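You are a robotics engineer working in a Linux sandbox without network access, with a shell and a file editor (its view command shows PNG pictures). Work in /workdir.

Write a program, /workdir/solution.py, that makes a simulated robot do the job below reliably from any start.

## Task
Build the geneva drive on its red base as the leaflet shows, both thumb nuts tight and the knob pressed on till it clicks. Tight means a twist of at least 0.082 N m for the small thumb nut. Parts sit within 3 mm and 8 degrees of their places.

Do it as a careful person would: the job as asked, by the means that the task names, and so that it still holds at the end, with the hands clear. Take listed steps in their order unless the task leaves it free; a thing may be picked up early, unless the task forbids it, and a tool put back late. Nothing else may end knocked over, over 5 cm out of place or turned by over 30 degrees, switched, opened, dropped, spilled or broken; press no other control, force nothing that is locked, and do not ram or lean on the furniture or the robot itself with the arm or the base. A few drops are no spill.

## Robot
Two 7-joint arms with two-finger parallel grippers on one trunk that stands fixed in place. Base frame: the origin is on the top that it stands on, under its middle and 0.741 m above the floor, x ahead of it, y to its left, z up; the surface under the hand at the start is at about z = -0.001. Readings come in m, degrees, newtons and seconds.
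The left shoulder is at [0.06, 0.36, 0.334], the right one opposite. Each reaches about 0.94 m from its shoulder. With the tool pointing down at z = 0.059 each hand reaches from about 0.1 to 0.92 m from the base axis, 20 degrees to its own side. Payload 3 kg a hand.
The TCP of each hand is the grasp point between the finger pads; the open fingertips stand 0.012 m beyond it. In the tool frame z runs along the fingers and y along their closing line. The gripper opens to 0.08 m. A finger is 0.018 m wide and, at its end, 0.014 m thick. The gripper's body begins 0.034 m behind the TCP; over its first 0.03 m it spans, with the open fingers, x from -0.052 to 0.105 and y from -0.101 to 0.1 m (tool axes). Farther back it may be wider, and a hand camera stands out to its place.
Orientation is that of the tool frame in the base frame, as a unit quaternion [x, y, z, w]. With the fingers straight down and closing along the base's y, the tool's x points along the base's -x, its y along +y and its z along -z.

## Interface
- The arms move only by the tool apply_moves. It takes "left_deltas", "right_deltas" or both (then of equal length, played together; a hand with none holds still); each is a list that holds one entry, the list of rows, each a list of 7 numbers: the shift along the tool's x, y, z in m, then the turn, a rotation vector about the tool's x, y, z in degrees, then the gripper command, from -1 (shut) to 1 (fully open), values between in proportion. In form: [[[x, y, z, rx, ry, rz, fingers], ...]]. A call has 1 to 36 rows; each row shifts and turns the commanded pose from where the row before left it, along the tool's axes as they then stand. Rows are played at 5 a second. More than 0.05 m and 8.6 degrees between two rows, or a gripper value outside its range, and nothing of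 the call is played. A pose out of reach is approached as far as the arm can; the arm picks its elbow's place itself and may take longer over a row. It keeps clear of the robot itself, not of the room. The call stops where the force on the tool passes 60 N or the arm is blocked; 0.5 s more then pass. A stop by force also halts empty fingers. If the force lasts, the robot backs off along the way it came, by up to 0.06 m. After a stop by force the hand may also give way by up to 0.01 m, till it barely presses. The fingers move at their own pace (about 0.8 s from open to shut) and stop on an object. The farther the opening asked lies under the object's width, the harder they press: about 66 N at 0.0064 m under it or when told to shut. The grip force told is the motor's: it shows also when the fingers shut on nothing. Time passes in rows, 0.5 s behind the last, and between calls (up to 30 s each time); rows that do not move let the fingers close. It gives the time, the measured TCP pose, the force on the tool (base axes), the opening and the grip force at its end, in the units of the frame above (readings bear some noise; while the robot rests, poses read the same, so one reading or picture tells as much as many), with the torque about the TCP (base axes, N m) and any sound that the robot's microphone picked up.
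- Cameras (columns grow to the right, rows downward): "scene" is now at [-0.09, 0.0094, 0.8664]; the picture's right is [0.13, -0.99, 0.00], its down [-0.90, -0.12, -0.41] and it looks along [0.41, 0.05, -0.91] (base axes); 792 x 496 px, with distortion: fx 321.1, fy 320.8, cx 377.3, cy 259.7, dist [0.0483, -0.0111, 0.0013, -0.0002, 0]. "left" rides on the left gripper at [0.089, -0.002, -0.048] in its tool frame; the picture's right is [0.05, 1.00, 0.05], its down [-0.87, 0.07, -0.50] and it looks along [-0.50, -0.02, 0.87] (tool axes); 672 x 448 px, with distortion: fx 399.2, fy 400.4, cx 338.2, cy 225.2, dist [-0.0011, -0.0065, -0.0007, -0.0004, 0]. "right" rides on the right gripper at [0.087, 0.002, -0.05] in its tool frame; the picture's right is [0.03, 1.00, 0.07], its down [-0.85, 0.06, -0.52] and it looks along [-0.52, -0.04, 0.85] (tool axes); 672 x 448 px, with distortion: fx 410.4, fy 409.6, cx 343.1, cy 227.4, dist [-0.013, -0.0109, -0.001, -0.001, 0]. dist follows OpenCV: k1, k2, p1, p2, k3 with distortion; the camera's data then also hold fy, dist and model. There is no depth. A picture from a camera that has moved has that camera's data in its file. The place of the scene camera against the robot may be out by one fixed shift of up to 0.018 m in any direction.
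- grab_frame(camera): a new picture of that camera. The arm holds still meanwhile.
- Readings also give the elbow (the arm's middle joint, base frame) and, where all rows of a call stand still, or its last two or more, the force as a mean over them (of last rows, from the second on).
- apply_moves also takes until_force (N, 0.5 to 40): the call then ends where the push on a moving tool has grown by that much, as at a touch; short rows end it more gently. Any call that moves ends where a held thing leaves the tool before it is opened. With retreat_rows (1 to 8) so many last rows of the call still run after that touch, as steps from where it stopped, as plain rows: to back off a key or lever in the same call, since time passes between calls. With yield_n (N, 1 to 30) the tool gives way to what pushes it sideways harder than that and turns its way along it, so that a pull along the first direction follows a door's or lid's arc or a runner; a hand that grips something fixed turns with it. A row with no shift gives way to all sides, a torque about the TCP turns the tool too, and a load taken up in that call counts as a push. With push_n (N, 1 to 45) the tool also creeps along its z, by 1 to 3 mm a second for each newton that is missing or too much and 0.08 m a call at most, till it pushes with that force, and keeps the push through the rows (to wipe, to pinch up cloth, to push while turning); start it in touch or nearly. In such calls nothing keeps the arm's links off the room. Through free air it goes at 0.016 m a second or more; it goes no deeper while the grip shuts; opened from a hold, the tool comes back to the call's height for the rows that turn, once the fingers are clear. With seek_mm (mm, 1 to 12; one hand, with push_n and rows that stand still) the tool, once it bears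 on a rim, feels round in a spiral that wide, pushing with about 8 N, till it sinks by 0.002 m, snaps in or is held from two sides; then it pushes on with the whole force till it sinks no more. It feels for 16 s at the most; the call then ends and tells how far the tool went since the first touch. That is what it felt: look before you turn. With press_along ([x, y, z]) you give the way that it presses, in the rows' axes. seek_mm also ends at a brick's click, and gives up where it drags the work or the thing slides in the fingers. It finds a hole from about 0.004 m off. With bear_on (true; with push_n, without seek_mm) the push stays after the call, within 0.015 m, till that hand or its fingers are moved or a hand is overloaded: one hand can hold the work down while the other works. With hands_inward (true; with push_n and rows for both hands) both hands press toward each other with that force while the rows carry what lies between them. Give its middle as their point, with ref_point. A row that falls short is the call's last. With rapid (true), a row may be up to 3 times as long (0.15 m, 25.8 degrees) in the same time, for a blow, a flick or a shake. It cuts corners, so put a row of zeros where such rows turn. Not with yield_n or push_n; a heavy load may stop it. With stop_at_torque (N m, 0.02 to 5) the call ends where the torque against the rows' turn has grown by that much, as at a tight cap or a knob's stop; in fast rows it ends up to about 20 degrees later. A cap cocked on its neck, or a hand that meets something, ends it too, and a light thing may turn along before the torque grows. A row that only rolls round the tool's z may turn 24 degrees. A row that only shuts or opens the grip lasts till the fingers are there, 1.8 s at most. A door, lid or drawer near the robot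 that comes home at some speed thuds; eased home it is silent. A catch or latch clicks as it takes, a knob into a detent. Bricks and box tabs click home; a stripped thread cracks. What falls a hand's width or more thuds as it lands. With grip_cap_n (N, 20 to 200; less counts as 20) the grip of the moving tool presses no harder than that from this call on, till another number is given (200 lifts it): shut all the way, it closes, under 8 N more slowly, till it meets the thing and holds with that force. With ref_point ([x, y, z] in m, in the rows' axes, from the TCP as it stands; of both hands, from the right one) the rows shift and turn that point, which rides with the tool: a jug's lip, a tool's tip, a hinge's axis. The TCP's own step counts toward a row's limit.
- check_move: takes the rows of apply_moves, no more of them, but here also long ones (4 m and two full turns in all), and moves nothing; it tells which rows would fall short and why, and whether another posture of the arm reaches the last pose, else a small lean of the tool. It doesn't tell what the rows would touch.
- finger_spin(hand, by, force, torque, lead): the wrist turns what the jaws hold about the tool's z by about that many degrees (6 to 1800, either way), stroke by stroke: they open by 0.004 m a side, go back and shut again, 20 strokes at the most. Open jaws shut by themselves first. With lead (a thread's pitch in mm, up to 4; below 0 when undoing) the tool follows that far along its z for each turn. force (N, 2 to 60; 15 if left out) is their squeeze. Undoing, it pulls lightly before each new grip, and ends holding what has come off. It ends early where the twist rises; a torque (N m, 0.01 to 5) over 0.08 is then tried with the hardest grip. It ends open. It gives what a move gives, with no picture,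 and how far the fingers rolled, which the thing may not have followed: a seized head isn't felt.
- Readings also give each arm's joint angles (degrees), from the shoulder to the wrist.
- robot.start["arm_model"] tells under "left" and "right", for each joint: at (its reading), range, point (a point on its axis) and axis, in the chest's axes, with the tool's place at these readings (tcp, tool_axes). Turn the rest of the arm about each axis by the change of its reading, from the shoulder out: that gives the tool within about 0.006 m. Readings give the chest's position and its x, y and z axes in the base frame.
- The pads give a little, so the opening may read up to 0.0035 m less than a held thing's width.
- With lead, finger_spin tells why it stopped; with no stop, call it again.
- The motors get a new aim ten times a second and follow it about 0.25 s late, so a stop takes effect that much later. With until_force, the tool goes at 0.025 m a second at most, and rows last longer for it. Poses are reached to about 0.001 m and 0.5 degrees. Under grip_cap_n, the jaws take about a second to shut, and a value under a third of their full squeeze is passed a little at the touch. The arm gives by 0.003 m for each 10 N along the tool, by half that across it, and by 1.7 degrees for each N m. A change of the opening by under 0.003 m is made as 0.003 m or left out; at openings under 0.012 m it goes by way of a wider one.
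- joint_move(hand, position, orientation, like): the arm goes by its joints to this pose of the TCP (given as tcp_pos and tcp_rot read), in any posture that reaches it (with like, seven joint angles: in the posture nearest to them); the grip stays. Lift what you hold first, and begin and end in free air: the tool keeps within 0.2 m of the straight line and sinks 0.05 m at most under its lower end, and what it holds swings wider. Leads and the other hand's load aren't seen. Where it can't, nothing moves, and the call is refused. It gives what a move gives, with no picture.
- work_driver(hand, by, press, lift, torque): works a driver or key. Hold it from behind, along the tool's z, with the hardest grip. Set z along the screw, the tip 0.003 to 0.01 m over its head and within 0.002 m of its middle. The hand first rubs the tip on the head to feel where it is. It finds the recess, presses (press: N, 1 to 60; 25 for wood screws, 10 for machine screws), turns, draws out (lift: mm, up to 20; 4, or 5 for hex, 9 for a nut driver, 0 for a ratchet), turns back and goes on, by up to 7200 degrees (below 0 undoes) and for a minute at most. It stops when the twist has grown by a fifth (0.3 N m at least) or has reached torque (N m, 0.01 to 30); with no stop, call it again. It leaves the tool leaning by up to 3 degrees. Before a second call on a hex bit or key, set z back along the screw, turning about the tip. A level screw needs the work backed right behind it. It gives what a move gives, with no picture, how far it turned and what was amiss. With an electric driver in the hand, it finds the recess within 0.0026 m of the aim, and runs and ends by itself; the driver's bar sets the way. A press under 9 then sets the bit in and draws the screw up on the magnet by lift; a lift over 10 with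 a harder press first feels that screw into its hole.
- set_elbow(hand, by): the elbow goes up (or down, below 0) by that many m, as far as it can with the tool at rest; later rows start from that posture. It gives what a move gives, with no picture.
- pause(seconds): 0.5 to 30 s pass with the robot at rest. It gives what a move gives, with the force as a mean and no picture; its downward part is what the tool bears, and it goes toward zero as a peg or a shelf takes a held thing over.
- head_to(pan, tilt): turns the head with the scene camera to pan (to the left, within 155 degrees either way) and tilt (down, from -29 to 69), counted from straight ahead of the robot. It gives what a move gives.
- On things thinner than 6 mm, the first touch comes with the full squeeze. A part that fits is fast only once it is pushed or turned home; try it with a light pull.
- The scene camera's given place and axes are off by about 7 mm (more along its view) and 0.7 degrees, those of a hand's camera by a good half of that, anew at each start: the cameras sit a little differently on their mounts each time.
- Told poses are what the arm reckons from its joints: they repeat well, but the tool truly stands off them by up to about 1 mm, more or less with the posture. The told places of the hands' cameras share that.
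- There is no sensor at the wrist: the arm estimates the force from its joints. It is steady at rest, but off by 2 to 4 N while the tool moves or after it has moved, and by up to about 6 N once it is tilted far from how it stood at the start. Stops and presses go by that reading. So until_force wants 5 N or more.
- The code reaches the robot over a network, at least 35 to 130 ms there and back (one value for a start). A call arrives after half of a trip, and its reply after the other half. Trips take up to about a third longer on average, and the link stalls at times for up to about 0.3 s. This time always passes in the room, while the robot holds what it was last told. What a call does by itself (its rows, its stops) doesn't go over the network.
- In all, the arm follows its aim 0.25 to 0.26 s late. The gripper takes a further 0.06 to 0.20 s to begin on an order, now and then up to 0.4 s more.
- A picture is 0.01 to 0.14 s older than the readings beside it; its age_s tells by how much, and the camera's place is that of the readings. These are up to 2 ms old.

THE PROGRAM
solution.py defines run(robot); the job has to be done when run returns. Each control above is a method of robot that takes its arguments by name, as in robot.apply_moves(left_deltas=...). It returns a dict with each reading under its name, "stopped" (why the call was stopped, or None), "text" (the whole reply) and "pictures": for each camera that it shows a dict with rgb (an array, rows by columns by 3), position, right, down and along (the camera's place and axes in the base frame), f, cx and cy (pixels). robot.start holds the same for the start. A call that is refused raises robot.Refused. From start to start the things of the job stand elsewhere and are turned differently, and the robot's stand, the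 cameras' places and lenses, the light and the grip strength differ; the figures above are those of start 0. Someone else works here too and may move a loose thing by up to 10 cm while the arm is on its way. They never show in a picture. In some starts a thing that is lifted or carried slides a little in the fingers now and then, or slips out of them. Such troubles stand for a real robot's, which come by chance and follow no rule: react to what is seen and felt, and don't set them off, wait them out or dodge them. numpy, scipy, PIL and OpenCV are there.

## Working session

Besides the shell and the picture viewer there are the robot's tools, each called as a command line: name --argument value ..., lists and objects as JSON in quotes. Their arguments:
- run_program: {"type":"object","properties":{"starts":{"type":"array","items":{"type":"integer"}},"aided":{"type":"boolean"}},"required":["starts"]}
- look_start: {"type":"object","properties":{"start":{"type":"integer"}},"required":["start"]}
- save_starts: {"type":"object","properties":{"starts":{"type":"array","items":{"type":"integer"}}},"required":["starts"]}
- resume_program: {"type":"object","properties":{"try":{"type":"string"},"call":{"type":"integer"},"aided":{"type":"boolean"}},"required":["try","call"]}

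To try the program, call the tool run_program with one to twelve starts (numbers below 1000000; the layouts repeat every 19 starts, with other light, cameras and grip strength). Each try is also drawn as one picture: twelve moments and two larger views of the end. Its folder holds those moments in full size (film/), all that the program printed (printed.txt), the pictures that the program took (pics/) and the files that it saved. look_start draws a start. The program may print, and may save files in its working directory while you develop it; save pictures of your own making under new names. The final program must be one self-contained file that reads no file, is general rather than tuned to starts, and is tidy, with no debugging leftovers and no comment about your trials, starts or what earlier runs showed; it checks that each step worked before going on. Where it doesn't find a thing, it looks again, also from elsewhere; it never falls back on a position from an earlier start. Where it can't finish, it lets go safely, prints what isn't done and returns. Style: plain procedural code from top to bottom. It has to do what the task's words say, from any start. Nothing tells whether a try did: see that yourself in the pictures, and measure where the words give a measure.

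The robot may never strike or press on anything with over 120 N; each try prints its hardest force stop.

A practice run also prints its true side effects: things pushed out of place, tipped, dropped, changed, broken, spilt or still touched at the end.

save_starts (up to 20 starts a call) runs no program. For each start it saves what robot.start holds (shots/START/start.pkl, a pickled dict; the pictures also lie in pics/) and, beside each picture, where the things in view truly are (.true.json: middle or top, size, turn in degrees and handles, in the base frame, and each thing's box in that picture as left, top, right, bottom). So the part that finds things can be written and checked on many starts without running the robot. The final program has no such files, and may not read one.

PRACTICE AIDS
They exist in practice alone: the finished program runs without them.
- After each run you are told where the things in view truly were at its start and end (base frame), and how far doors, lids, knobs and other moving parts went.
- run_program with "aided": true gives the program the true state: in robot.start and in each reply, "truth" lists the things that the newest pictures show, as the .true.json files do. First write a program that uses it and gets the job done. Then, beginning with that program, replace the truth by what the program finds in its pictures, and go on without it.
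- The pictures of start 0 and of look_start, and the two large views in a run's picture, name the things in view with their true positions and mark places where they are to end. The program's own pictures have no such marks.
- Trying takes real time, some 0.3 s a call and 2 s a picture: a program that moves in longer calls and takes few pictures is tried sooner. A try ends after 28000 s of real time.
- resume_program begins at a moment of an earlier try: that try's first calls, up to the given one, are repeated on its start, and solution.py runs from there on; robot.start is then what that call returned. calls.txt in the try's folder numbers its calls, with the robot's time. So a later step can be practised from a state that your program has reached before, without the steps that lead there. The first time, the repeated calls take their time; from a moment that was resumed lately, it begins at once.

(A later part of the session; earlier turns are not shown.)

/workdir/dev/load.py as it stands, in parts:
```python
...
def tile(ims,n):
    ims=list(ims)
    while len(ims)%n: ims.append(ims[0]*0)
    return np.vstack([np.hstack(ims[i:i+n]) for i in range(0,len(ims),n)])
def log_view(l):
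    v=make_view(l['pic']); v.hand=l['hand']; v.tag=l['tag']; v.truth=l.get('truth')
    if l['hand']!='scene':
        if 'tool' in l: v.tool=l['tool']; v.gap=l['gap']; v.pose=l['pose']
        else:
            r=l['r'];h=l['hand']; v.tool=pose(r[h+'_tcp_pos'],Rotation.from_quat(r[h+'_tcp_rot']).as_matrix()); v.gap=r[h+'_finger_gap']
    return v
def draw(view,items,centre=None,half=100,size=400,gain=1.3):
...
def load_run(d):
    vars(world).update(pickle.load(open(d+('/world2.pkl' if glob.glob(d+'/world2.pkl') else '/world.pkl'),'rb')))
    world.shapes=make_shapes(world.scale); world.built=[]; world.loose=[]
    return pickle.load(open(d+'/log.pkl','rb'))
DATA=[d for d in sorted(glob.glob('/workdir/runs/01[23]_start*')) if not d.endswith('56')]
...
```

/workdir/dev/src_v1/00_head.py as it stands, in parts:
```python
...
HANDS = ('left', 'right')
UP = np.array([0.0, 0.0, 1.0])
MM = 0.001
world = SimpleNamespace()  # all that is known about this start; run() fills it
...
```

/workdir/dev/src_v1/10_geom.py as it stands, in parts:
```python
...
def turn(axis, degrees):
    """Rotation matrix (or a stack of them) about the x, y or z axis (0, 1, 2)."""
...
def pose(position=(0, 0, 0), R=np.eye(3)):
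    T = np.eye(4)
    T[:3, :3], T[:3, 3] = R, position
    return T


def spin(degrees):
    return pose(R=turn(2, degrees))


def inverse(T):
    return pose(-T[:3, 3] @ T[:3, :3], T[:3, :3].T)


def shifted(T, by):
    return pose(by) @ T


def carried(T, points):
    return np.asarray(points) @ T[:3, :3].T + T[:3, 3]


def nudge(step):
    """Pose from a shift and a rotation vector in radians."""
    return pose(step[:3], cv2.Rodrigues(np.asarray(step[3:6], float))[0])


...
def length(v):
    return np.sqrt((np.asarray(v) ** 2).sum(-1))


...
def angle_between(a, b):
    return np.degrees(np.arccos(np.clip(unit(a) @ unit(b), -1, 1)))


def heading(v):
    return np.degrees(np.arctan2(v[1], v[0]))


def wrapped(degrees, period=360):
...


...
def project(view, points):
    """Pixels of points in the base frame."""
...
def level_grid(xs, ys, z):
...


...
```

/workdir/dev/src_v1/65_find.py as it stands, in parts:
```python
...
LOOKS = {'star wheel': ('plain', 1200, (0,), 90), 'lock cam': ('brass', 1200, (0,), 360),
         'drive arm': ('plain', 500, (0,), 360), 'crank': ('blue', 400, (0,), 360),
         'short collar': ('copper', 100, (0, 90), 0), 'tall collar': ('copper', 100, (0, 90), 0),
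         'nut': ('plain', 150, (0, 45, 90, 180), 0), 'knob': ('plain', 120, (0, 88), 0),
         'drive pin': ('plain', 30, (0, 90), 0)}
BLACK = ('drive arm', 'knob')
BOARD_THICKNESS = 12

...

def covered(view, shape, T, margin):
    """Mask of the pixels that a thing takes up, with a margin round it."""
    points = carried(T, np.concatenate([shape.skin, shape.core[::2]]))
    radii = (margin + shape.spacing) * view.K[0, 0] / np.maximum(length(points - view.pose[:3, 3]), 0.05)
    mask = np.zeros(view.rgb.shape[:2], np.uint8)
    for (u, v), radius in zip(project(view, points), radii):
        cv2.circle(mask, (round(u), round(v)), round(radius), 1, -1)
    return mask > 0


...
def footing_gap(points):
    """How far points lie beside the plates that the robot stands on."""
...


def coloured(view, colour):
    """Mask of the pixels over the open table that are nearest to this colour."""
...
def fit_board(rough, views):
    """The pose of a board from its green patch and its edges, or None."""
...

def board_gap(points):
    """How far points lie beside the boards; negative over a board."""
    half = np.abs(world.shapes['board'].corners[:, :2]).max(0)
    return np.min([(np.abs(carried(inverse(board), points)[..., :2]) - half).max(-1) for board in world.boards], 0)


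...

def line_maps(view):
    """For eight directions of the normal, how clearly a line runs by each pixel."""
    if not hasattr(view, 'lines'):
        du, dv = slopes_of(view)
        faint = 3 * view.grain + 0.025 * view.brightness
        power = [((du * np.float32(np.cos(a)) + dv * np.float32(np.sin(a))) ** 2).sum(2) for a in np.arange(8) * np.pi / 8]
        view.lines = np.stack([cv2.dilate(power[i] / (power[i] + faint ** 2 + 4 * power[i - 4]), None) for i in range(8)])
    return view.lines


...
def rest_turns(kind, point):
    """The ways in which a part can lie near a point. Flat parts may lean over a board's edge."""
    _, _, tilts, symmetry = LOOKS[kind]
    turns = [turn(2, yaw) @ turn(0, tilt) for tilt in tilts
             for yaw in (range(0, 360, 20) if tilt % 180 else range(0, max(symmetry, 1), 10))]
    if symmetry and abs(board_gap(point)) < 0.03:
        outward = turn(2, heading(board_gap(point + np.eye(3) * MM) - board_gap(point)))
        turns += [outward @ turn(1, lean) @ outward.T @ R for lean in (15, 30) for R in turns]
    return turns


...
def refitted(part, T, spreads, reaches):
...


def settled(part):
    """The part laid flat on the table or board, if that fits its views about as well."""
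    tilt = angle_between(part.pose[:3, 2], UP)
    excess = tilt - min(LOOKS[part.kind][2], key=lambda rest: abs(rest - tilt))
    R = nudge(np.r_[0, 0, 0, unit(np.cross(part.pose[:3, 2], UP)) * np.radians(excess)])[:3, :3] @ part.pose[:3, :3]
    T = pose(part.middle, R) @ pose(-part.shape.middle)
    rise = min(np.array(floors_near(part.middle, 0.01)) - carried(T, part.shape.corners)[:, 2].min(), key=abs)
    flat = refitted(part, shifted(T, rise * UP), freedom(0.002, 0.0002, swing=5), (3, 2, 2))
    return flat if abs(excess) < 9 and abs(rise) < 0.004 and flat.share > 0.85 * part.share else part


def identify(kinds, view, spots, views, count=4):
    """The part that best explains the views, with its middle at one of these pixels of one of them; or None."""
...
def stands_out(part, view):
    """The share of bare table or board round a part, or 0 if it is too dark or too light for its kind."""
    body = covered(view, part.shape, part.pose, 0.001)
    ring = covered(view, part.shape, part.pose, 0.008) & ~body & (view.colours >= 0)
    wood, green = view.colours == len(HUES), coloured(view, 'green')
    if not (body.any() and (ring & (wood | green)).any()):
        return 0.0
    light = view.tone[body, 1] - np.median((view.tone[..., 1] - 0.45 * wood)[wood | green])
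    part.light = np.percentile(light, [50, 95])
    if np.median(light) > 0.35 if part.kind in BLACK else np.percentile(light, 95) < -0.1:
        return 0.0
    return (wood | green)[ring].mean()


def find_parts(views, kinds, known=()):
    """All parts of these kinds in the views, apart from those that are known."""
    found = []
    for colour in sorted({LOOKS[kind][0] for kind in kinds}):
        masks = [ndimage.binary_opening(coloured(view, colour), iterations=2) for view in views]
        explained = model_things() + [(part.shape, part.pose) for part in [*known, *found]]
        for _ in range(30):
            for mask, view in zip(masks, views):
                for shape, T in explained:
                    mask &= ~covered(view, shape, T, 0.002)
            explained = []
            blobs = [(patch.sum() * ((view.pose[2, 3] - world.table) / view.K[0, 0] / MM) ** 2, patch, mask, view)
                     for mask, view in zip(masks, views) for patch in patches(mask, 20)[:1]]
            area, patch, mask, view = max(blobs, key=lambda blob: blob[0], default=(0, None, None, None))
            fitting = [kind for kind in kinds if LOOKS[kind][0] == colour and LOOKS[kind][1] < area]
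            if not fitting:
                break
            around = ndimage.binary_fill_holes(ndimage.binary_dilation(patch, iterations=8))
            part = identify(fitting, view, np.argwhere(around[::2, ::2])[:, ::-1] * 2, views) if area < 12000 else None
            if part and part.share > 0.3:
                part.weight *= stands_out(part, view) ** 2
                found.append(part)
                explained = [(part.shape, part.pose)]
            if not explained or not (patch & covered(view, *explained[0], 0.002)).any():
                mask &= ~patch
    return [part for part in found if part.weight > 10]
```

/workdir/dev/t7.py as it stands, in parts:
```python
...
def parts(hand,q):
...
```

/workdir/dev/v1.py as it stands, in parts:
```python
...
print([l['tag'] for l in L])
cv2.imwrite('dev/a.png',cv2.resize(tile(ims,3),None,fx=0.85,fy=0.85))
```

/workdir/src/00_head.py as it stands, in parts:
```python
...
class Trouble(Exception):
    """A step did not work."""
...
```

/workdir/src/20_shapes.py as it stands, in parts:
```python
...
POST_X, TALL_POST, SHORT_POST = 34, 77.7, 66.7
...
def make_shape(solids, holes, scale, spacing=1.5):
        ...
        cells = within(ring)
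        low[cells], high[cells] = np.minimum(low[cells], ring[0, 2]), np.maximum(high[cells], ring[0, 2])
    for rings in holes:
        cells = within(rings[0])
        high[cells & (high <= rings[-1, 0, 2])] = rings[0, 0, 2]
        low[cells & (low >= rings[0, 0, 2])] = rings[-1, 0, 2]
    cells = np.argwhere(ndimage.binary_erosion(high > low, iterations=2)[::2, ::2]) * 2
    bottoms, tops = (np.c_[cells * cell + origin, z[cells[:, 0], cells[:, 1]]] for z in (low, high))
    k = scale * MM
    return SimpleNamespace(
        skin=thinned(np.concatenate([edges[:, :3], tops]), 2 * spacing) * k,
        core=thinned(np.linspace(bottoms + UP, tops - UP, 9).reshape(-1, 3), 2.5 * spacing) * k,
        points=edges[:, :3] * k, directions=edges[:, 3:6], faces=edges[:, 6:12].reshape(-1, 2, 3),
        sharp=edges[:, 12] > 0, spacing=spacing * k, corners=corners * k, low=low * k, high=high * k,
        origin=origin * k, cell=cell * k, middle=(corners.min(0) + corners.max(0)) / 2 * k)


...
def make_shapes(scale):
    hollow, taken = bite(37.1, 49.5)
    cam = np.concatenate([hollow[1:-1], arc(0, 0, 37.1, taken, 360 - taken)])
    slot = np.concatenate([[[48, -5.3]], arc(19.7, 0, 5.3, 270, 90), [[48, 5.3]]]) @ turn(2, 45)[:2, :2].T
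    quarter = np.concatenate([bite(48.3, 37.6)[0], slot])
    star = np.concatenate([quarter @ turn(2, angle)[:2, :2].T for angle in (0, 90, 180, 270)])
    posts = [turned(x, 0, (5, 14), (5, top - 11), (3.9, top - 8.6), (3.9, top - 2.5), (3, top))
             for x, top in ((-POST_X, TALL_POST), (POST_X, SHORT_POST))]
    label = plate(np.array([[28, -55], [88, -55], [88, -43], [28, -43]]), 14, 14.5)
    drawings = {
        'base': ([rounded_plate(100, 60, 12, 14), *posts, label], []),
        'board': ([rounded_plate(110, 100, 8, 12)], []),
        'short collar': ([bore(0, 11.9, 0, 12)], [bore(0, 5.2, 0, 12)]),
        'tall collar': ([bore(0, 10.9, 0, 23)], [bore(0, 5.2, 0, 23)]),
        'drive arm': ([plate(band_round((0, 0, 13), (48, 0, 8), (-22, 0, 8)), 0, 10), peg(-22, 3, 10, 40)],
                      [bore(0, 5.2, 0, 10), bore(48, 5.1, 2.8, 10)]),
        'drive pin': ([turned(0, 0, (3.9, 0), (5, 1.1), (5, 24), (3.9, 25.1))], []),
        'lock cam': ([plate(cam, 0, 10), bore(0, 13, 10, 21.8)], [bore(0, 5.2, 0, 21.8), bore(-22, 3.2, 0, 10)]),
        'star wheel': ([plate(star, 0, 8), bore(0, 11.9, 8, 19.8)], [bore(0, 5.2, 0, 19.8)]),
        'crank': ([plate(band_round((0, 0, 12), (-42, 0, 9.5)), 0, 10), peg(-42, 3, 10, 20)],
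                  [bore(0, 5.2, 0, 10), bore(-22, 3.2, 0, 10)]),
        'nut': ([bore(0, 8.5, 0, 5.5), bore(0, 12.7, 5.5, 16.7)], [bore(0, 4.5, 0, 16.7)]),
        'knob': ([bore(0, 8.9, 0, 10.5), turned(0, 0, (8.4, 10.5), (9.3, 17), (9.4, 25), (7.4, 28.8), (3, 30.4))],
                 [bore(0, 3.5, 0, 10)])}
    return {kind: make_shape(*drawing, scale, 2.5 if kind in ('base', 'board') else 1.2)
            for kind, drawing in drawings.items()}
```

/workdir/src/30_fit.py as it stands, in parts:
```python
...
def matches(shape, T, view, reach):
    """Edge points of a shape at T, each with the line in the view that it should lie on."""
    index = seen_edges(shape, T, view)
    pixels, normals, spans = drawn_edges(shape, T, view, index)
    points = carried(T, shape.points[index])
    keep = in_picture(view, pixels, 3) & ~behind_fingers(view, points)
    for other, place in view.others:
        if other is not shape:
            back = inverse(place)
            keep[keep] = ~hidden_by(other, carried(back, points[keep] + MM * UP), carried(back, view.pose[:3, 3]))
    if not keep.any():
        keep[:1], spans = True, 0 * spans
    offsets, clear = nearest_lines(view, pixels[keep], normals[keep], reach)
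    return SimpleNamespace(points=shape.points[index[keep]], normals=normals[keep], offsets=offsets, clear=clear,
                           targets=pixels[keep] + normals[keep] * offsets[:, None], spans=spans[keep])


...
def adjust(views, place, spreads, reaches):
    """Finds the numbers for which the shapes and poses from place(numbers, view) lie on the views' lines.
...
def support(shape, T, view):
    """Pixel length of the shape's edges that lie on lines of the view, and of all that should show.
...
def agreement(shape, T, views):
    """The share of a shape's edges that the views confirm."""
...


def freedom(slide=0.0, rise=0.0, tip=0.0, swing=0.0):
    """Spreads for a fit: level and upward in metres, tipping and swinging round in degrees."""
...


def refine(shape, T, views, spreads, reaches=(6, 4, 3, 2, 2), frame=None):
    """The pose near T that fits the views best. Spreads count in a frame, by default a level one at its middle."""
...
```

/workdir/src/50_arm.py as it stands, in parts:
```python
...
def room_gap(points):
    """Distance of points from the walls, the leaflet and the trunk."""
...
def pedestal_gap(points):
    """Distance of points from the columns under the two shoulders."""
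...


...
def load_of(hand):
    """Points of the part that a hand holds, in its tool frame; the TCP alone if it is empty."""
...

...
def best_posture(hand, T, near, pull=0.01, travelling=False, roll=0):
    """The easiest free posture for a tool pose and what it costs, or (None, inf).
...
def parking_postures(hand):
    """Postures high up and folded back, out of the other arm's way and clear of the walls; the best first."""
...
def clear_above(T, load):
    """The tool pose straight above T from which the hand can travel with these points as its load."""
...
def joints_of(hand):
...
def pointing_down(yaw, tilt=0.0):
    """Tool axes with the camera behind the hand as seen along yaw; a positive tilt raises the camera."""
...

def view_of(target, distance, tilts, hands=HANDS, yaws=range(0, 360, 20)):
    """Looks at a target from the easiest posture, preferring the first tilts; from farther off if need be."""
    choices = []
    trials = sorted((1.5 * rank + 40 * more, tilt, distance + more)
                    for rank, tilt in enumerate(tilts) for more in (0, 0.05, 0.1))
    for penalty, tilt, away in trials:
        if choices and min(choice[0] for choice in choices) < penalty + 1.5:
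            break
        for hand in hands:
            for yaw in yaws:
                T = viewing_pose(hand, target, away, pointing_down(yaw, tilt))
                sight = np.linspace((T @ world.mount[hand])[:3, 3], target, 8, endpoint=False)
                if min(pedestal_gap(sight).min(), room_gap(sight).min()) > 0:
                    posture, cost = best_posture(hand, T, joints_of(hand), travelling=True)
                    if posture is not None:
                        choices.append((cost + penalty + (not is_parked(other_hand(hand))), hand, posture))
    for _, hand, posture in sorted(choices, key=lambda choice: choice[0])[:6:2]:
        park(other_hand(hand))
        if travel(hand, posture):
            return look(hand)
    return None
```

```bash
cd /workdir && cat > src/62_model.py <<'E'
# ---------------------------------------------------------------- the model as far as it is built

# The leaflet's steps in their order: the part, its seat on the base (mm), its turn there, the height at which
# it first meets what it goes on, and whether it goes round with the drive arm.
STEPS = [SimpleNamespace(kind=kind, seat=np.array(seat), yaw=yaw, entry=entry, driven=driven)
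         for kind, seat, yaw, entry, driven in (
             ('short collar', (-POST_X, 0, 14), 0, TALL_POST, False),
             ('tall collar', (POST_X, 0, 14), 0, SHORT_POST, False),
             ('drive arm', (-POST_X, 0, 26), 90, TALL_POST, True),
             ('drive pin', (-POST_X, 48, 28.8), 0, 36, True),
             ('lock cam', (-POST_X, 0, 36), 90, TALL_POST, True),
             ('star wheel', (POST_X, 0, 37), 0, SHORT_POST, False),
             ('crank', (-POST_X, 0, 58), 90, TALL_POST, True),
             ('nut', (-POST_X, 0, 68.5), 0, TALL_POST, False),
             ('nut', (POST_X, 0, 57.5), 0, SHORT_POST, False),
             ('knob', (-POST_X, -42, 68), 0, 78, True))]
HOSTS = {'drive pin': STEPS[2], 'knob': STEPS[6]}


def sized(millimetres):
    """Metres, at this start's size of the parts."""
    return np.asarray(millimetres) * world.scale * MM


def seat_of(step, base, drive):
    """Pose of a step's part on a base whose drive arm is turned by so much from its place."""
    axle = pose(sized([-POST_X, 0, 0]))
    return base @ axle @ spin(drive * step.driven) @ inverse(axle) @ pose(sized(step.seat), turn(2, step.yaw))


def model_things(base, drive):
    """Shape and pose of the base and of all that is mounted on it."""
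    return [(world.shapes['base'], base)] + [(world.shapes[step.kind], seat_of(step, base, drive)) for step in world.built]


def fixed_things():
    return model_things(world.base, world.drive) + [(world.shapes['board'], board) for board in world.boards]


def sight_model(view, in_front=()):
    """Notes where the base and its drive arm stand now, and gives the base's pose just as this view shows it."""
    start, drive = world.base, world.drive

    def place(numbers, _):
        view.others = model_things(start @ nudge(numbers), drive + np.degrees(numbers[6])) + list(in_front)
        return view.others[:1 + len(world.built)]

    for slide, swing, reaches in ((0.0015, 1, (8, 6, 4, 3, 2, 2)), (0.006, 4, (30, 24, 16, 12, 8, 6, 4, 3, 2, 2))):
        numbers = adjust([view], place, np.r_[freedom(slide, 0.0006, 0.15, swing), 0.06 * swing], reaches)
        confirmed, expected = sum(support(shape, T, view) for shape, T in place(numbers, view))
        if confirmed > 0.3 * expected + 30:
            seen = start @ nudge(numbers)
            world.base = pose([*seen[:2, 3], world.table], turn(2, heading(seen[:, 0])))
            world.drive = drive + np.degrees(numbers[6])
            return seen
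    world.base_lost = True
    raise Trouble('the model is not where it was')
E
python3 - <<'E'
def sub(path, old, new):
    s=open(path).read(); assert s.count(old)==1,(path,old,s.count(old)); open(path,'w').write(s.replace(old,new))
p='src/65_find.py'
s=open(p).read()
a=s.index("BOARD_THICKNESS = 12"); b=s.index('def covered(')
s=s[:a]+"ALIKE = (('short collar', 'tall collar'), ('nut', 'knob', 'drive pin'))\n\n\n"+s[b:]
a=s.index('def board_gap('); b=s.index('def line_maps(')
s=s[:a]+'''def slabs():
    """The boards and the base's plate, each as its pose and its half length, half width and thickness."""
    return [(board, sized([110, 100, 12])) for board in world.boards] + [(world.base, sized([100, 60, 14]))]


def slab_gaps(points):
    """How far points lie beside each slab; negative over it."""
    return np.array([(np.abs(carried(inverse(T), points)[..., :2]) - size[:2]).max(-1) for T, size in slabs()])


def floors_near(point, reach):
    """The heights of the slabs and of the table, where they lie within reach of a point."""
    gaps = slab_gaps(point)
    floors = [world.table + size[2] for (_, size), gap in zip(slabs(), gaps) if gap < reach]
    return floors + [world.table] if gaps.min() >= -reach else floors


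'''+s[b:]
open(p,'w').write(s)
sub(p,"Flat parts may lean over a board's edge.","Flat parts may lean over a slab's edge.")
sub(p,'''    if symmetry and abs(board_gap(point)) < 0.03:
        outward = turn(2, heading(board_gap(point + np.eye(3) * MM) - board_gap(point)))
''','''    if symmetry and abs(slab_gaps(point).min()) < 0.03:
        outward = turn(2, heading(slab_gaps(point + np.eye(3) * MM).min(0) - slab_gaps(point).min()))
''')
sub(p,"    part.light = np.percentile(light, [50, 95])\n","")
sub(p,'''def settled(part):''','''def share_by_view(part):
    """The share of a part's edges that its views confirm if each view may be a little out of place."""
    return np.mean([agreement(part.shape, refine(part.shape, part.pose, [view], freedom(MM, 0.0002), (4, 3, 2)), [view])
                    for view in part.views])


def settled(part):''')
sub(p,'''    flat = refitted(part, shifted(T, rise * UP), freedom(0.002, 0.0002, swing=5), (3, 2, 2))
    return flat if abs(excess) < 9 and abs(rise) < 0.004 and flat.share > 0.85 * part.share else part
''','''    flat = refitted(part, shifted(T, rise * (abs(rise) < 0.0045) * UP), freedom(0.002, 0.0002, swing=5), (4, 3, 2))
    return flat if abs(excess) < 9 and share_by_view(flat) > 0.85 * share_by_view(part) else part
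''')
sub(p,'''    """The share of bare table or board round a part, or 0 if it is too dark or too light for its kind."""''','''    """The share of bare floor round a part, or 0 if it is too dark or too light for its kind."""''')
sub(p,"    if not (body.any() and (ring & (wood | green)).any()):","    if not (body.any() and ring.any() and (wood | green).any()):")
sub(p,"    return (wood | green)[ring].mean()","    return (wood | green | coloured(view, 'red'))[ring].mean()")
sub(p,"        explained = model_things() + [(part.shape, part.pose) for part in [*known, *found]]\n",
"        explained = [(world.shapes['posts'], world.base)] + model_things(world.base, world.drive)[1:]\n        explained += [(part.shape, part.pose) for part in [*known, *found]]\n")
sub(p,'''def find_parts(views, kinds, known=()):
    """All parts of these kinds in the views, apart from those that are known."""
    found = []
    for colour in sorted({LOOKS[kind][0] for kind in kinds}):''','''def find_parts(views, known):
    """All loose parts in the views, apart from those that are known."""
    found = []
    for colour in ('blue', 'brass', 'copper', 'plain'):''')
sub(p,"fitting = [kind for kind in kinds if","fitting = [kind for kind in LOOKS if")
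open(p,'a').write('''

def survey(middle):
    """Looks over the table round a place and renews what is known of the parts and of a board there."""
    middle = np.r_[middle[:2], world.table]
    views = [view_of(middle + [0.06 * x, 0.06 * y, 0], 0.28, (25, 10, 40, -5)) for x, y in ((1, 1), (1, -1), (-1, -1), (-1, 1))]
    views = [view for view in views if view]
    if not views:
        return
    for i, board in enumerate(world.boards):
        if length(board[:3, 3] - middle) < 0.05:
            fitted = fit_board(board, views)
            world.boards[i] = board if fitted is None else fitted
    for view in views:
        view.others = fixed_things()
    world.loose = [part for part in world.loose if length(part.middle - middle) > 0.15]
    world.loose += find_parts(views, world.loose)


def close_look(part):
    """What two close views show at the place of a part, or None."""
    top = view_of(part.middle, 0.17, (30, 15, 45, 0))
    if top is None:
        return None
    side = view_of(part.middle, 0.15, (0, 15, -15, 30), unlike=top)
    views = [top, side] if side else [top]
    for view in views:
        view.others = fixed_things()
    spots = (project(top, part.middle) + np.mgrid[-20:21:2, -20:21:2].T.reshape(-1, 2)).astype(int)
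    seen = identify(next((kinds for kinds in ALIKE if part.kind in kinds), [part.kind]), top, spots, views, 6)
    seen = settled(seen) if seen else None
    return seen if seen and share_by_view(seen) > 0.3 and stands_out(seen, top) > 0.3 else None


def places_to_search():
    """The boards and the base, then the rest of the table."""
    table = level_grid([0.2, 0.42, 0.64], np.arange(-0.55, 0.56, 0.22), world.table).reshape(-1, 3)
    table = table[np.minimum(room_gap(table), pedestal_gap(table)) > 0]
    return [T[:3, 3] for T, _ in slabs()] + sorted(table, key=lambda place: length(place - world.base[:3, 3]))


def locate(kind):
    """Finds a loose part of this kind and measures its pose from close by."""
    places, empty = places_to_search(), []
    for _ in range(30):
        known = [part for part in world.loose
                 if part.kind == kind and sum(length(part.middle - spot) < 0.01 for spot in empty) < 2]
        if world.last_seen is not None:
            survey(world.last_seen)
            world.last_seen = None
        elif known:
            part = max(known, key=lambda part: part.weight)
            seen = close_look(part)
            world.loose = [other for other in world.loose if other is not part] + [seen] * bool(seen)
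            if seen and seen.kind == kind:
                return seen
            empty.append(part.middle)
            world.last_seen = None if seen else part.middle
        elif places:
            survey(places.pop(0))
    raise Trouble(f'the {kind} is not found')
''')
sub('src/20_shapes.py',"        'board': (","        'posts': ([*posts, label], []),\n        'board': (")
sub('src/20_shapes.py',"middle=(corners.min(0) + corners.max(0)) / 2 * k)","middle=middle * k, radius=length(corners - middle).max() * k)")
sub('src/20_shapes.py',"    k = scale * MM\n","    k, middle = scale * MM, (corners.min(0) + corners.max(0)) / 2\n")
sub('src/30_fit.py','''        if other is not shape:
            back = inverse(place)
''','''        back = inverse(place)
        apart = length(carried(back @ T, shape.middle) - other.middle) - shape.radius - other.radius
        if other is not shape and apart < 0.03:
''')
sub('src/50_arm.py','''def view_of(target, distance, tilts, hands=HANDS, yaws=range(0, 360, 20)):
    """Looks at a target from the easiest posture, preferring the first tilts; from farther off if need be."""''','''def view_of(target, distance, tilts, hands=HANDS, yaws=range(0, 360, 20), unlike=None):
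    """Looks at a target from the easiest posture, preferring the first tilts; from farther off if need be.

    With unlike, it looks from another direction than that view. Gives None if no camera gets there.
    """''')
sub('src/50_arm.py','''                if min(pedestal_gap(sight).min(), room_gap(sight).min()) > 0:''','''                same = unlike and angle_between(sight[0] - target, unlike.pose[:3, 3] - target) < 22
                if not same and min(pedestal_gap(sight).min(), room_gap(sight).min()) > 0:''')
E
cat > src/70_grip.py <<'E'
# ---------------------------------------------------------------- choosing a grip

FINGERTIP, APPROACH, SPIN_STROKE = 0.012, 0.03, 150
# For each kind (mm): its width where it is held, the lowest and highest z of that band, the z for the fingers' ends,
# and how far it may slide down its post by itself, because the post's top meets the palm.
GRIPS = {'short collar': (23.8, 0, 12, 3, 28), 'tall collar': (21.8, 0, 23, 12, 16), 'drive arm': (26, 0, 10, 2, 16),
         'drive pin': (10, 1, 24, 12, 0), 'lock cam': (26, 10, 21.8, 12, 0), 'star wheel': (23.8, 8, 19.8, 10.5, 0),
         'crank': (24, 0, 10, 2, 0), 'nut': (25.4, 5.5, 16.5, 6, 0), 'knob': (18.5, 14, 26, 14, 0)}
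TILTS = (0, 15, -15, 30, -30, 45, -45, -38, 58, -58, 72, -72, 90, -90)


def hand_boxes(opening, spare):
    """The gripper as boxes (least corner, greatest corner) in the tool frame, with spare room round the fingers."""
    half = opening / 2
    return np.array([
        [(-0.009 - spare, half, -0.01), (0.009 + spare, half + 0.014 + spare, FINGERTIP)],
        [(-0.011 - spare, half + 0.003, -0.034), (0.011 + spare, half + 0.027 + spare, -0.01)],
        [(-0.025, -0.105, -0.1), (0.025, 0.105, -0.033)],
        [(-0.054, -0.027, -0.1), (0.0, 0.027, -0.043)],
        [(0.0, -0.017, -0.1), (0.08, 0.017, -0.056)]])


def hand_is_clear(hand, T, opening, spare, points):
    """Whether the gripper at T keeps off the table and off these points."""
    boxes, camera = hand_boxes(opening, spare), (world.mount[hand] @ world.mount_error[hand])[:3, 3] + [0.003, 0, -0.008]
    upward = np.r_[T[2, 0], -abs(T[2, 1]), T[2, 2]]
    if T[2, 3] - world.table + min((boxes * upward).min(1).sum(1).min(), camera @ T[2, :3] - 0.022) < 0.0012:
        return False
    local = carried(inverse(T), points)
    local = local[local[:, 2] < FINGERTIP + 0.002]
    if (length(local - camera) < 0.024).any():
        return False
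    local[:, 1] = np.abs(local[:, 1])
    return (np.maximum(boxes[:, None, 0] - local, local - boxes[:, None, 1]).max(2) > 0.0012).all()


def obstacles(parts):
    """Points on these parts, the model, the boards and the plates that the robot stands on."""
    plates = level_grid(np.arange(-0.1, 0.17, 0.005), np.arange(-0.47, 0.47, 0.005), 0.0).reshape(-1, 3)
    things = fixed_things() + [(part.shape, part.pose) for part in parts]
    return np.concatenate([plates[footing_gap(plates) < 0.003]] + [carried(T, shape.skin) for shape, T in things])


def grips_for(kind, tilts):
    """Tool poses in the frame of a part, with the fingers closing across its axis, each after its cost; the best first."""
    _, low, high, ends, _ = GRIPS[kind]
    band = sized(np.arange(low, high, 0.5))[:, None] * UP
    grips = []
    for tilt in tilts:
        for back in np.arange(0, 9, 2) - 6 * np.sin(np.radians(tilt)) ** 2:
            G = pose(sized(ends) * UP, pointing_down(0, tilt)) @ pose(-(FINGERTIP + back * MM) * UP)
            x, _, z = carried(inverse(G), band).T
            depth = FINGERTIP - z[np.abs(x) < 0.009]
            held = 0.5 * (depth > 0).sum()
            if held >= 3.5 and depth.max() > 0.0025:
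                grips.append((abs(tilt) / 15 + 0.5 * max(0, 8 - held) + 0.1 * back + 0.6, G))
    return sorted(grips, key=lambda grip: grip[0])


def way_down(hand, T, above, near, roll=0):
    """The posture at a pose above from which the tool gets down to T, and its cost; or (None, inf)."""
    low, cost = best_posture(hand, T, near, pull=0.003, roll=roll)
    if low is None:
        return None, np.inf
    high, _ = best_posture(hand, above, low, pull=0.2)
    if high is None or np.abs(high - low).max() > 50:
        return None, np.inf
    return high, cost


def picks(hand, part, G, points):
    """The ways to take a part with a grip, turned to any side round the part's axis; the best first."""
    width, symmetry = sized(GRIPS[part.kind][0]), LOOKS[part.kind][3]
    ends = [part.pose]
    if part.kind in ('short collar', 'tall collar', 'drive pin'):
        ends.append(part.pose @ pose(2 * part.shape.middle, turn(0, 180)))
    found = []
    for T in ends:
        for yaw in (0, 180) if part.kind in ('drive arm', 'crank') else heading(T[2, :3]) + np.arange(0, 360, 15):
            tool = T @ spin(yaw) @ G
            if tool[2, 2] > -0.55 or abs(tool[2, 1]) > (0.6 if symmetry else 0.3):
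                continue
            for squeeze, (wider, spare) in enumerate(((0.012, 0.003), (0.007, 0.002), (0.005, 0.0005))):
                if hand_is_clear(hand, tool, width + wider, spare, points):
                    above = clear_above(tool @ pose(-APPROACH * UP), load_of(hand))
                    posture, cost = way_down(hand, tool, above, joints_of(hand))
                    if posture is not None:
                        grip = spin(yaw) @ G if symmetry else G
                        found.append(SimpleNamespace(
                            hand=hand, grip=grip, pose=tool @ inverse(grip), posture=posture, opening=width + wider,
                            cost=cost + squeeze ** 2 + 4 * abs(tool[2, 1])))
                    break
    return sorted(found, key=lambda pick: pick.cost)


def placings(pick, part, goals, points):
    """The ways to bring a part that is taken like this to each of the goals."""
    load, opening = carried(inverse(pick.grip), part.shape.corners[::6]), sized(GRIPS[part.kind][0]) + 0.007
    found = []
    for goal in goals:
        tool = goal.pose @ pick.grip
        near = points[length(points - tool[:3, 3]) < 0.17]
        for short in np.arange(0, goal.slide + MM, 0.002):
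            if hand_is_clear(pick.hand, shifted(tool, short * UP), opening, 0.0015, near):
                above = clear_above(shifted(tool, goal.depth * UP), load)
                posture, cost = way_down(pick.hand, shifted(tool, short * UP), above, pick.posture, goal.roll)
                if posture is not None:
                    found.append(SimpleNamespace(goal=goal, posture=posture, short=short, cost=cost + goal.cost + 60 * short))
                break
    return found


def plan_move(part, goals, tilts):
    """The best pick and placing that bring a part to one of the goals, or None."""
    others = obstacles([other for other in world.loose if other is not part])
    around = np.concatenate([others[length(others - part.middle) < 0.2], carried(part.pose, part.shape.skin)])
    best, least = None, np.inf
    for cost, G in grips_for(part.kind, tilts):
        if cost + 2.5 > least:
            break
        for hand in HANDS:
            for pick in picks(hand, part, G, around)[:max(1, 24 // len(goals))]:
                if cost + pick.cost + 0.5 < least:
                    for placing in placings(pick, part, goals, others):
                        if cost + pick.cost + placing.cost < least:
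                            best, least = (pick, placing), cost + pick.cost + placing.cost
    return best


def seat_goals(step):
    """A step's seat in each of the turns in which its part fits there."""
    T = seat_of(step, world.base, world.drive)
    return [SimpleNamespace(pose=T @ spin(yaw), yaw=yaw, depth=sized(step.entry - step.seat[2]), cost=0,
                            slide=sized(GRIPS[step.kind][4]), roll=SPIN_STROKE * (step.kind == 'nut'))
            for yaw in range(0, 360, LOOKS[step.kind][3] or 15)]


def resting_goals(part, tilts):
    """Free places on the boards for a part, with its axis at these tilts."""
    others = [carried(T, shape.skin[::8]) for shape, T in model_things(world.base, world.drive)]
    others += [carried(other.pose, other.shape.skin[::8]) for other in world.loose if other is not part]
    goals = []
    for board, size in slabs()[:-1]:
        spots = carried(board, level_grid(*[np.arange(-0.05, 0.051, 0.025)] * 2, size[2]).reshape(-1, 3))
        free = length((spots[:, None] - np.concatenate(others))[..., :2]).min(1) - part.shape.radius
        ease = 2 * np.minimum(free, 0.05) + np.minimum(room_gap(spots), 0.18) + np.minimum(pedestal_gap(spots), 0.25)
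        spot = np.argmax(ease + (free > 0.01))
        for tilt in tilts:
            lowest = (part.shape.corners @ turn(1, tilt)[2]).min()
            goals += [SimpleNamespace(pose=pose(spots[spot] - lowest * UP, turn(2, yaw) @ turn(1, tilt)), depth=0,
                                      cost=abs(wrapped(tilt, 90)) / 8 + 10 * (0.53 - ease[spot]), slide=0, roll=0)
                      for yaw in range(0, 360, 30)]
    return goals
E
cat > dev/t12.py <<'E'
exec(open('/workdir/dev/load.py').read())
fits=pickle.load(open('/workdir/dev/fits.pkl','rb'))
for d in DATA:
    if len(sys.argv)>1 and d[-2:] not in sys.argv[1:]: continue
    L=load_run(d); world.leaflet=world.leaflet@pose([-0.008,0,0])
    world.held=None; world.drive=0; world.failed_postures={h:[] for h in HANDS}
    world.parked={h:parking_postures(h)[0] for h in HANDS}
    world.reading={h+'_joint angles':world.parked[h] for h in HANDS}
    world.loose=[SimpleNamespace(kind=k,shape=world.shapes[k],pose=T,middle=carried(T,world.shapes[k].middle)) for k,T in fits[d]]
    print('==',d[-2:],int(d[-2:])%19,len(world.loose))
    for step in STEPS:
        ps=[p for p in world.loose if p.kind==step.kind]
        if ps:
            part=ps[0]; t0=time.time(); how='direct'
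            plan=plan_move(part,seat_goals(step),(0,) if step.kind=='nut' else TILTS)
            if plan is None:
                how='STAGE'; plan=plan_move(part,resting_goals(part,(0,15,-15)),TILTS)
            if plan is None:
                how='LAY'; plan=plan_move(part,resting_goals(part,(90,-90)),TILTS)
            if plan is None: print('  NO PLAN',step.kind,part.middle,round(angle_between(part.pose[:3,2],UP)),round(time.time()-t0,1))
            else:
                pk,pl=plan; tilt=np.degrees(np.arctan2(pk.grip[2,0],-pk.grip[2,2]))
                if how!='direct' or abs(tilt)>1 or pk.cost+pl.cost>5 or time.time()-t0>4:
                    print('  ',how,step.kind.ljust(12),pk.hand[0],part.middle[:2],'lean',round(angle_between(part.pose[:3,2],UP)),'tilt',round(tilt),'costs',round(pk.cost,1),round(pl.cost,1),'short',round(pl.short*1000),'open',round((pk.opening-sized(GRIPS[step.kind][0]))*1000),'t',round(time.time()-t0,1))
            world.loose=[p for p in world.loose if p is not part]
        world.built.append(step)
E
(python3 dev/t12.py 38 41 43 39 42 45 > /tmp/a.txt 2>&1 & python3 dev/t12.py 46 48 49 52 54 55 > /tmp/b.txt 2>&1; wait); cat /tmp/a.txt /tmp/b.txt
```

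```text
== 38 0 9
   direct short collar r [0.249 0.401] lean 0 tilt -15 costs 1.3 1.5 short 16 open 12 t 1.8
   direct drive pin    l [0.277 0.475] lean 0 tilt 15 costs 0.6 0.3 short 0 open 12 t 0.4
   direct crank        r [ 0.317 -0.162] lean 0 tilt 15 costs 1.3 0.5 short 0 open 12 t 0.1
   STAGE nut          l [ 0.108 -0.204] lean 0 tilt -15 costs 1.5 0.5 short 0 open 12 t 1.2
== 41 3 9
   direct tall collar  l [0.337 0.406] lean 0 tilt 15 costs 0.4 1.0 short 0 open 12 t 0.6
   direct knob         r [ 0.273 -0.205] lean 88 tilt 72 costs 3.4 1.0 short 0 open 12 t 0.9
== 43 5 8
   direct star wheel   r [0.085 0.178] lean 0 tilt -15 costs 2.4 0.6 short 0 open 12 t 2.1
   direct knob         l [ 0.389 -0.434] lean 88 tilt -45 costs 2.2 0.4 short 0 open 12 t 0.2
== 39 1 10
   direct tall collar  r [0.175 0.226] lean 0 tilt 15 costs 1.4 0.8 short 0 open 12 t 0.7
   direct lock cam     r [0.203 0.339] lean 0 tilt -15 costs 2.2 1.8 short 0 open 12 t 2.4
   direct knob         r [ 0.501 -0.303] lean 88 tilt -38 costs 1.5 0.7 short 0 open 12 t 0.1
== 42 4 10
   direct short collar r [0.181 0.298] lean 0 tilt -15 costs 2.5 1.4 short 12 open 7 t 3.0
   direct tall collar  r [0.175 0.231] lean 0 tilt 30 costs 1.9 1.8 short 14 open 7 t 3.0
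   direct drive pin    r [0.264 0.192] lean 0 tilt 15 costs 0.8 0.1 short 0 open 12 t 0.9
   STAGE nut          l [ 0.286 -0.264] lean 45 tilt -38 costs 0.5 2.2 short 0 open 12 t 0.8
   direct knob         r [ 0.387 -0.262] lean 88 tilt -45 costs 1.4 0.6 short 0 open 12 t 0.4
== 45 7 10
   STAGE short collar l [0.293 0.455] lean 90 tilt -45 costs 1.5 2.9 short 0 open 12 t 1.7
   direct tall collar  r [0.225 0.318] lean 1 tilt -15 costs 1.1 1.0 short 0 open 12 t 0.7
  NO PLAN knob [ 0.221 -0.296  0.007] 88 0.5
== 46 8 10
   direct tall collar  r [0.22  0.315] lean 2 tilt -15 costs 0.8 0.9 short 0 open 12 t 1.9
  NO PLAN drive arm [0.328 0.11  0.015] 0 0.3
   STAGE nut          r [ 0.346 -0.407] lean 2 tilt 15 costs 0.5 0.6 short 0 open 12 t 2.3
   LAY knob         r [ 0.366 -0.212] lean 88 tilt -90 costs 4.7 0.5 short 0 open 5 t 1.7
== 48 10 10
   direct tall collar  r [0.208 0.229] lean 0 tilt 15 costs 0.8 1.3 short 0 open 12 t 0.7
  NO PLAN drive arm [0.234 0.415 0.022] 12 0.4
  NO PLAN crank [ 0.191 -0.285  0.012] 24 0.0
  NO PLAN knob [ 0.251 -0.276  0.016] 88 1.3
== 49 11 10
   direct tall collar  r [ 0.295 -0.189] lean 0 tilt 15 costs 0.4 0.8 short 0 open 12 t 1.3
   direct drive pin    r [0.243 0.346] lean 0 tilt -15 costs 0.8 0.3 short 0 open 12 t 2.7
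   direct star wheel   l [0.305 0.434] lean 0 tilt 15 costs 0.5 0.5 short 0 open 12 t 1.4
   STAGE nut          l [ 0.151 -0.243] lean 0 tilt -15 costs 0.8 0.6 short 0 open 12 t 1.4
   direct knob         l [ 0.26  -0.076] lean 88 tilt -58 costs 1.9 0.7 short 0 open 12 t 0.4
== 52 14 10
  NO PLAN drive arm [0.201 0.284 0.02 ] 16 0.4
   STAGE nut          r [ 0.329 -0.446] lean 0 tilt 15 costs 0.4 0.5 short 0 open 12 t 1.1
   LAY knob         l [ 0.312 -0.392] lean 88 tilt 72 costs 1.0 0.6 short 0 open 12 t 1.6
== 54 16 10
   direct crank        l [ 0.423 -0.172] lean 30 tilt -30 costs 4.7 2.5 short 0 open 7 t 0.1
   direct knob         r [ 0.321 -0.272] lean 88 tilt -45 costs 0.6 0.6 short 0 open 12 t 0.4
== 55 17 10
   direct lock cam     r [0.262 0.376] lean 0 tilt -15 costs 1.3 1.5 short 0 open 12 t 1.6
   STAGE nut          l [0.316 0.408] lean 0 tilt 15 costs 0.5 0.1 short 0 open 12 t 0.9
   LAY nut          l [ 0.201 -0.27 ] lean 90 tilt -90 costs 6.4 0.2 short 0 open 5 t 0.6
   direct knob         r [ 0.446 -0.285] lean 88 tilt -38 costs 1.3 0.5 short 0 open 12 t 0.2
```

```bash
cd /workdir && cat > dev/t13.py <<'E'
exec(open('/workdir/dev/load.py').read())
fits=pickle.load(open('/workdir/dev/fits.pkl','rb'))
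def setup(n):
    d=[d for d in DATA if d.endswith(str(n))][0]
    L=load_run(d); world.leaflet=world.leaflet@pose([-0.008,0,0])
    world.held=None; world.drive=0; world.failed_postures={h:[] for h in HANDS}
    world.parked={h:parking_postures(h)[0] for h in HANDS}
    world.reading={h+'_joint angles':world.parked[h] for h in HANDS}
    world.loose=[SimpleNamespace(kind=k,shape=world.shapes[k],pose=T,middle=carried(T,world.shapes[k].middle)) for k,T in fits[d]]
    return L
if __name__=='__main__':
  ims=[]
  for n,kind in ((45,'knob'),(46,'drive arm'),(46,'knob'),(48,'drive arm'),(48,'crank'),(48,'knob'),(52,'drive arm'),(54,'crank'),(55,'nut')):
    L=setup(n); part=[p for p in world.loose if p.kind==kind][-1]
    l=min([l for l in L if l['tag'].startswith('top') ],key=lambda l:length(l['target']['centre']-part.middle))
    v=log_view(l); v.pose=v.told@world.mount_error[v.hand]
    im=draw(v,[(part.shape,part.pose)],part.middle,200,480); cv2.putText(im,f'{n} {kind}',(5,20),0,0.7,(255,255,255),2); ims.append(im)
    others = obstacles([other for other in world.loose if other is not part])
    around = np.concatenate([others[length(others - part.middle) < 0.2], carried(part.pose, part.shape.skin)])
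    print(n,kind,part.middle,'x',part.pose[:3,0],'z',part.pose[:3,2])
    wd=way_down
    for h in HANDS:
        out=[]
        for c,G in grips_for(kind,TILTS):
            way_down=lambda *a:(0,0)
            a=len(picks(h,part,G,around)); way_down=wd; b=len(picks(h,part,G,around))
            if a: out.append((round(np.degrees(np.arctan2(G[2,0],-G[2,2]))),a,b))
        print('   ',h,out)
  cv2.imwrite('dev/a.png',tile(ims,3))
E
python3 dev/t13.py
```

```text
45 knob [ 0.221 -0.296  0.007] x [0.542 0.84  0.005] z [ 0.84  -0.542  0.035]
    left [(72, 1, 0), (-72, 1, 0), (72, 1, 0), (-72, 1, 0), (72, 1, 0), (-72, 1, 0), (90, 1, 0), (-90, 1, 0), (90, 1, 0), (-90, 1, 0)]
    right [(72, 1, 0), (-72, 1, 0), (72, 1, 0), (-72, 1, 0), (72, 1, 0), (-72, 1, 0), (90, 1, 0), (-90, 1, 0), (90, 1, 0), (-90, 1, 0)]
46 drive arm [0.328 0.11  0.015] x [-0.969 -0.246  0.   ] z [ 0. -0.  1.]
    left []
    right []
46 knob [ 0.366 -0.212  0.005] x [-0.987  0.121  0.104] z [0.125 0.992 0.035]
    left [(-38, 1, 0), (-38, 1, 0), (-45, 1, 0), (-45, 1, 0), (-58, 1, 0), (-38, 1, 0), (-45, 1, 0), (-58, 1, 0), (-58, 1, 0), (72, 1, 0), (-72, 1, 0), (72, 1, 0), (-72, 1, 0), (-38, 1, 0), (90, 1, 1), (-90, 1, 1), (-45, 1, 0), (90, 1, 1), (-90, 1, 1)]
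    right [(-38, 1, 0), (-38, 1, 0), (-45, 1, 0), (-45, 1, 0), (-58, 1, 0), (-38, 1, 0), (-45, 1, 0), (-58, 1, 0), (-58, 1, 0), (72, 1, 0), (-72, 1, 0), (72, 1, 0), (-72, 1, 0), (-38, 1, 0), (90, 1, 1), (-90, 1, 1), (-45, 1, 0), (90, 1, 1), (-90, 1, 1)]
48 drive arm [0.234 0.415 0.022] x [ 0.519 -0.836  0.177] z [0.001 0.207 0.978]
    left [(0, 2, 0), (15, 1, 0), (-15, 1, 0), (0, 2, 0), (15, 2, 0), (-15, 2, 0), (30, 1, 0), (0, 2, 0), (15, 2, 0), (-15, 2, 0), (30, 1, 0)]
    right [(0, 2, 0), (15, 1, 0), (-15, 1, 0), (0, 2, 0), (15, 2, 0), (-15, 2, 0), (30, 1, 0), (0, 2, 0), (15, 2, 0), (-15, 2, 0), (30, 1, 0)]
48 crank [ 0.191 -0.285  0.012] x [-0.324 -0.934 -0.154] z [-0.411 -0.008  0.912]
    left []
    right []
48 knob [ 0.251 -0.276  0.016] x [0.951 0.304 0.056] z [ 0.302 -0.953  0.035]
    left [(-38, 1, 0), (-38, 1, 0), (-45, 1, 0), (-45, 1, 0), (-38, 1, 0), (-45, 1, 0), (58, 1, 0), (-58, 1, 0), (58, 1, 0), (-58, 1, 0), (58, 1, 0), (-58, 1, 0), (72, 1, 0), (-72, 1, 0), (72, 1, 0), (-72, 1, 0), (-38, 1, 0), (-45, 2, 0), (90, 1, 0), (-90, 1, 0), (90, 1, 0), (-90, 1, 0)]
    right [(-38, 1, 0), (-38, 1, 0), (-45, 1, 0), (-45, 1, 0), (-38, 1, 0), (-45, 1, 0), (58, 1, 0), (-58, 1, 0), (58, 1, 0), (-58, 1, 0), (58, 1, 0), (-58, 1, 0), (72, 1, 0), (-72, 1, 0), (72, 1, 0), (-72, 1, 0), (-38, 1, 0), (-45, 2, 0), (90, 1, 0), (-90, 1, 0), (90, 1, 0), (-90, 1, 0)]
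52 drive arm [0.201 0.284 0.02 ] x [-0.314 -0.926  0.207] z [-0.111  0.252  0.961]
    left [(0, 2, 0), (0, 2, 0), (15, 1, 0), (-15, 1, 0), (0, 2, 0), (15, 2, 0), (-15, 2, 0)]
    right [(0, 2, 0), (0, 2, 0), (15, 1, 0), (-15, 1, 0), (0, 2, 0), (15, 2, 0), (-15, 2, 0)]
54 crank [ 0.423 -0.172  0.008] x [-0.566 -0.785  0.252] z [ 0.499 -0.083  0.863]
    left [(15, 1, 0), (-15, 1, 0), (0, 2, 0), (15, 1, 0), (-15, 1, 0), (30, 1, 0), (-30, 1, 1), (0, 2, 0), (15, 1, 0), (-15, 1, 0), (30, 1, 0), (-30, 1, 1)]
    right [(15, 1, 0), (-15, 1, 0), (0, 2, 0), (15, 1, 0), (-15, 1, 0), (30, 1, 0), (-30, 1, 1), (0, 2, 0), (15, 1, 0), (-15, 1, 0), (30, 1, 0), (-30, 1, 1)]
55 nut [ 0.201 -0.27   0.004] x [-0.108 -0.994  0.026] z [-0.994  0.108  0.   ]
    left [(-45, 1, 0), (-45, 1, 0), (-45, 1, 0), (-58, 1, 0), (-58, 1, 0), (-58, 1, 0), (72, 1, 0), (-72, 1, 0), (-45, 1, 0), (72, 1, 0), (-72, 1, 0), (-58, 3, 0), (72, 1, 0), (-72, 1, 0), (90, 1, 0), (-90, 1, 0), (90, 3, 0), (-90, 3, 1)]
    right [(-45, 1, 0), (-45, 1, 0), (-45, 1, 0), (-58, 1, 0), (-58, 1, 0), (-58, 1, 0), (72, 1, 0), (-72, 1, 0), (-45, 1, 0), (72, 1, 0), (-72, 1, 0), (-58, 3, 0), (72, 1, 0), (-72, 1, 0), (90, 1, 0), (-90, 1, 0), (90, 3, 0), (-90, 3, 1)]
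```

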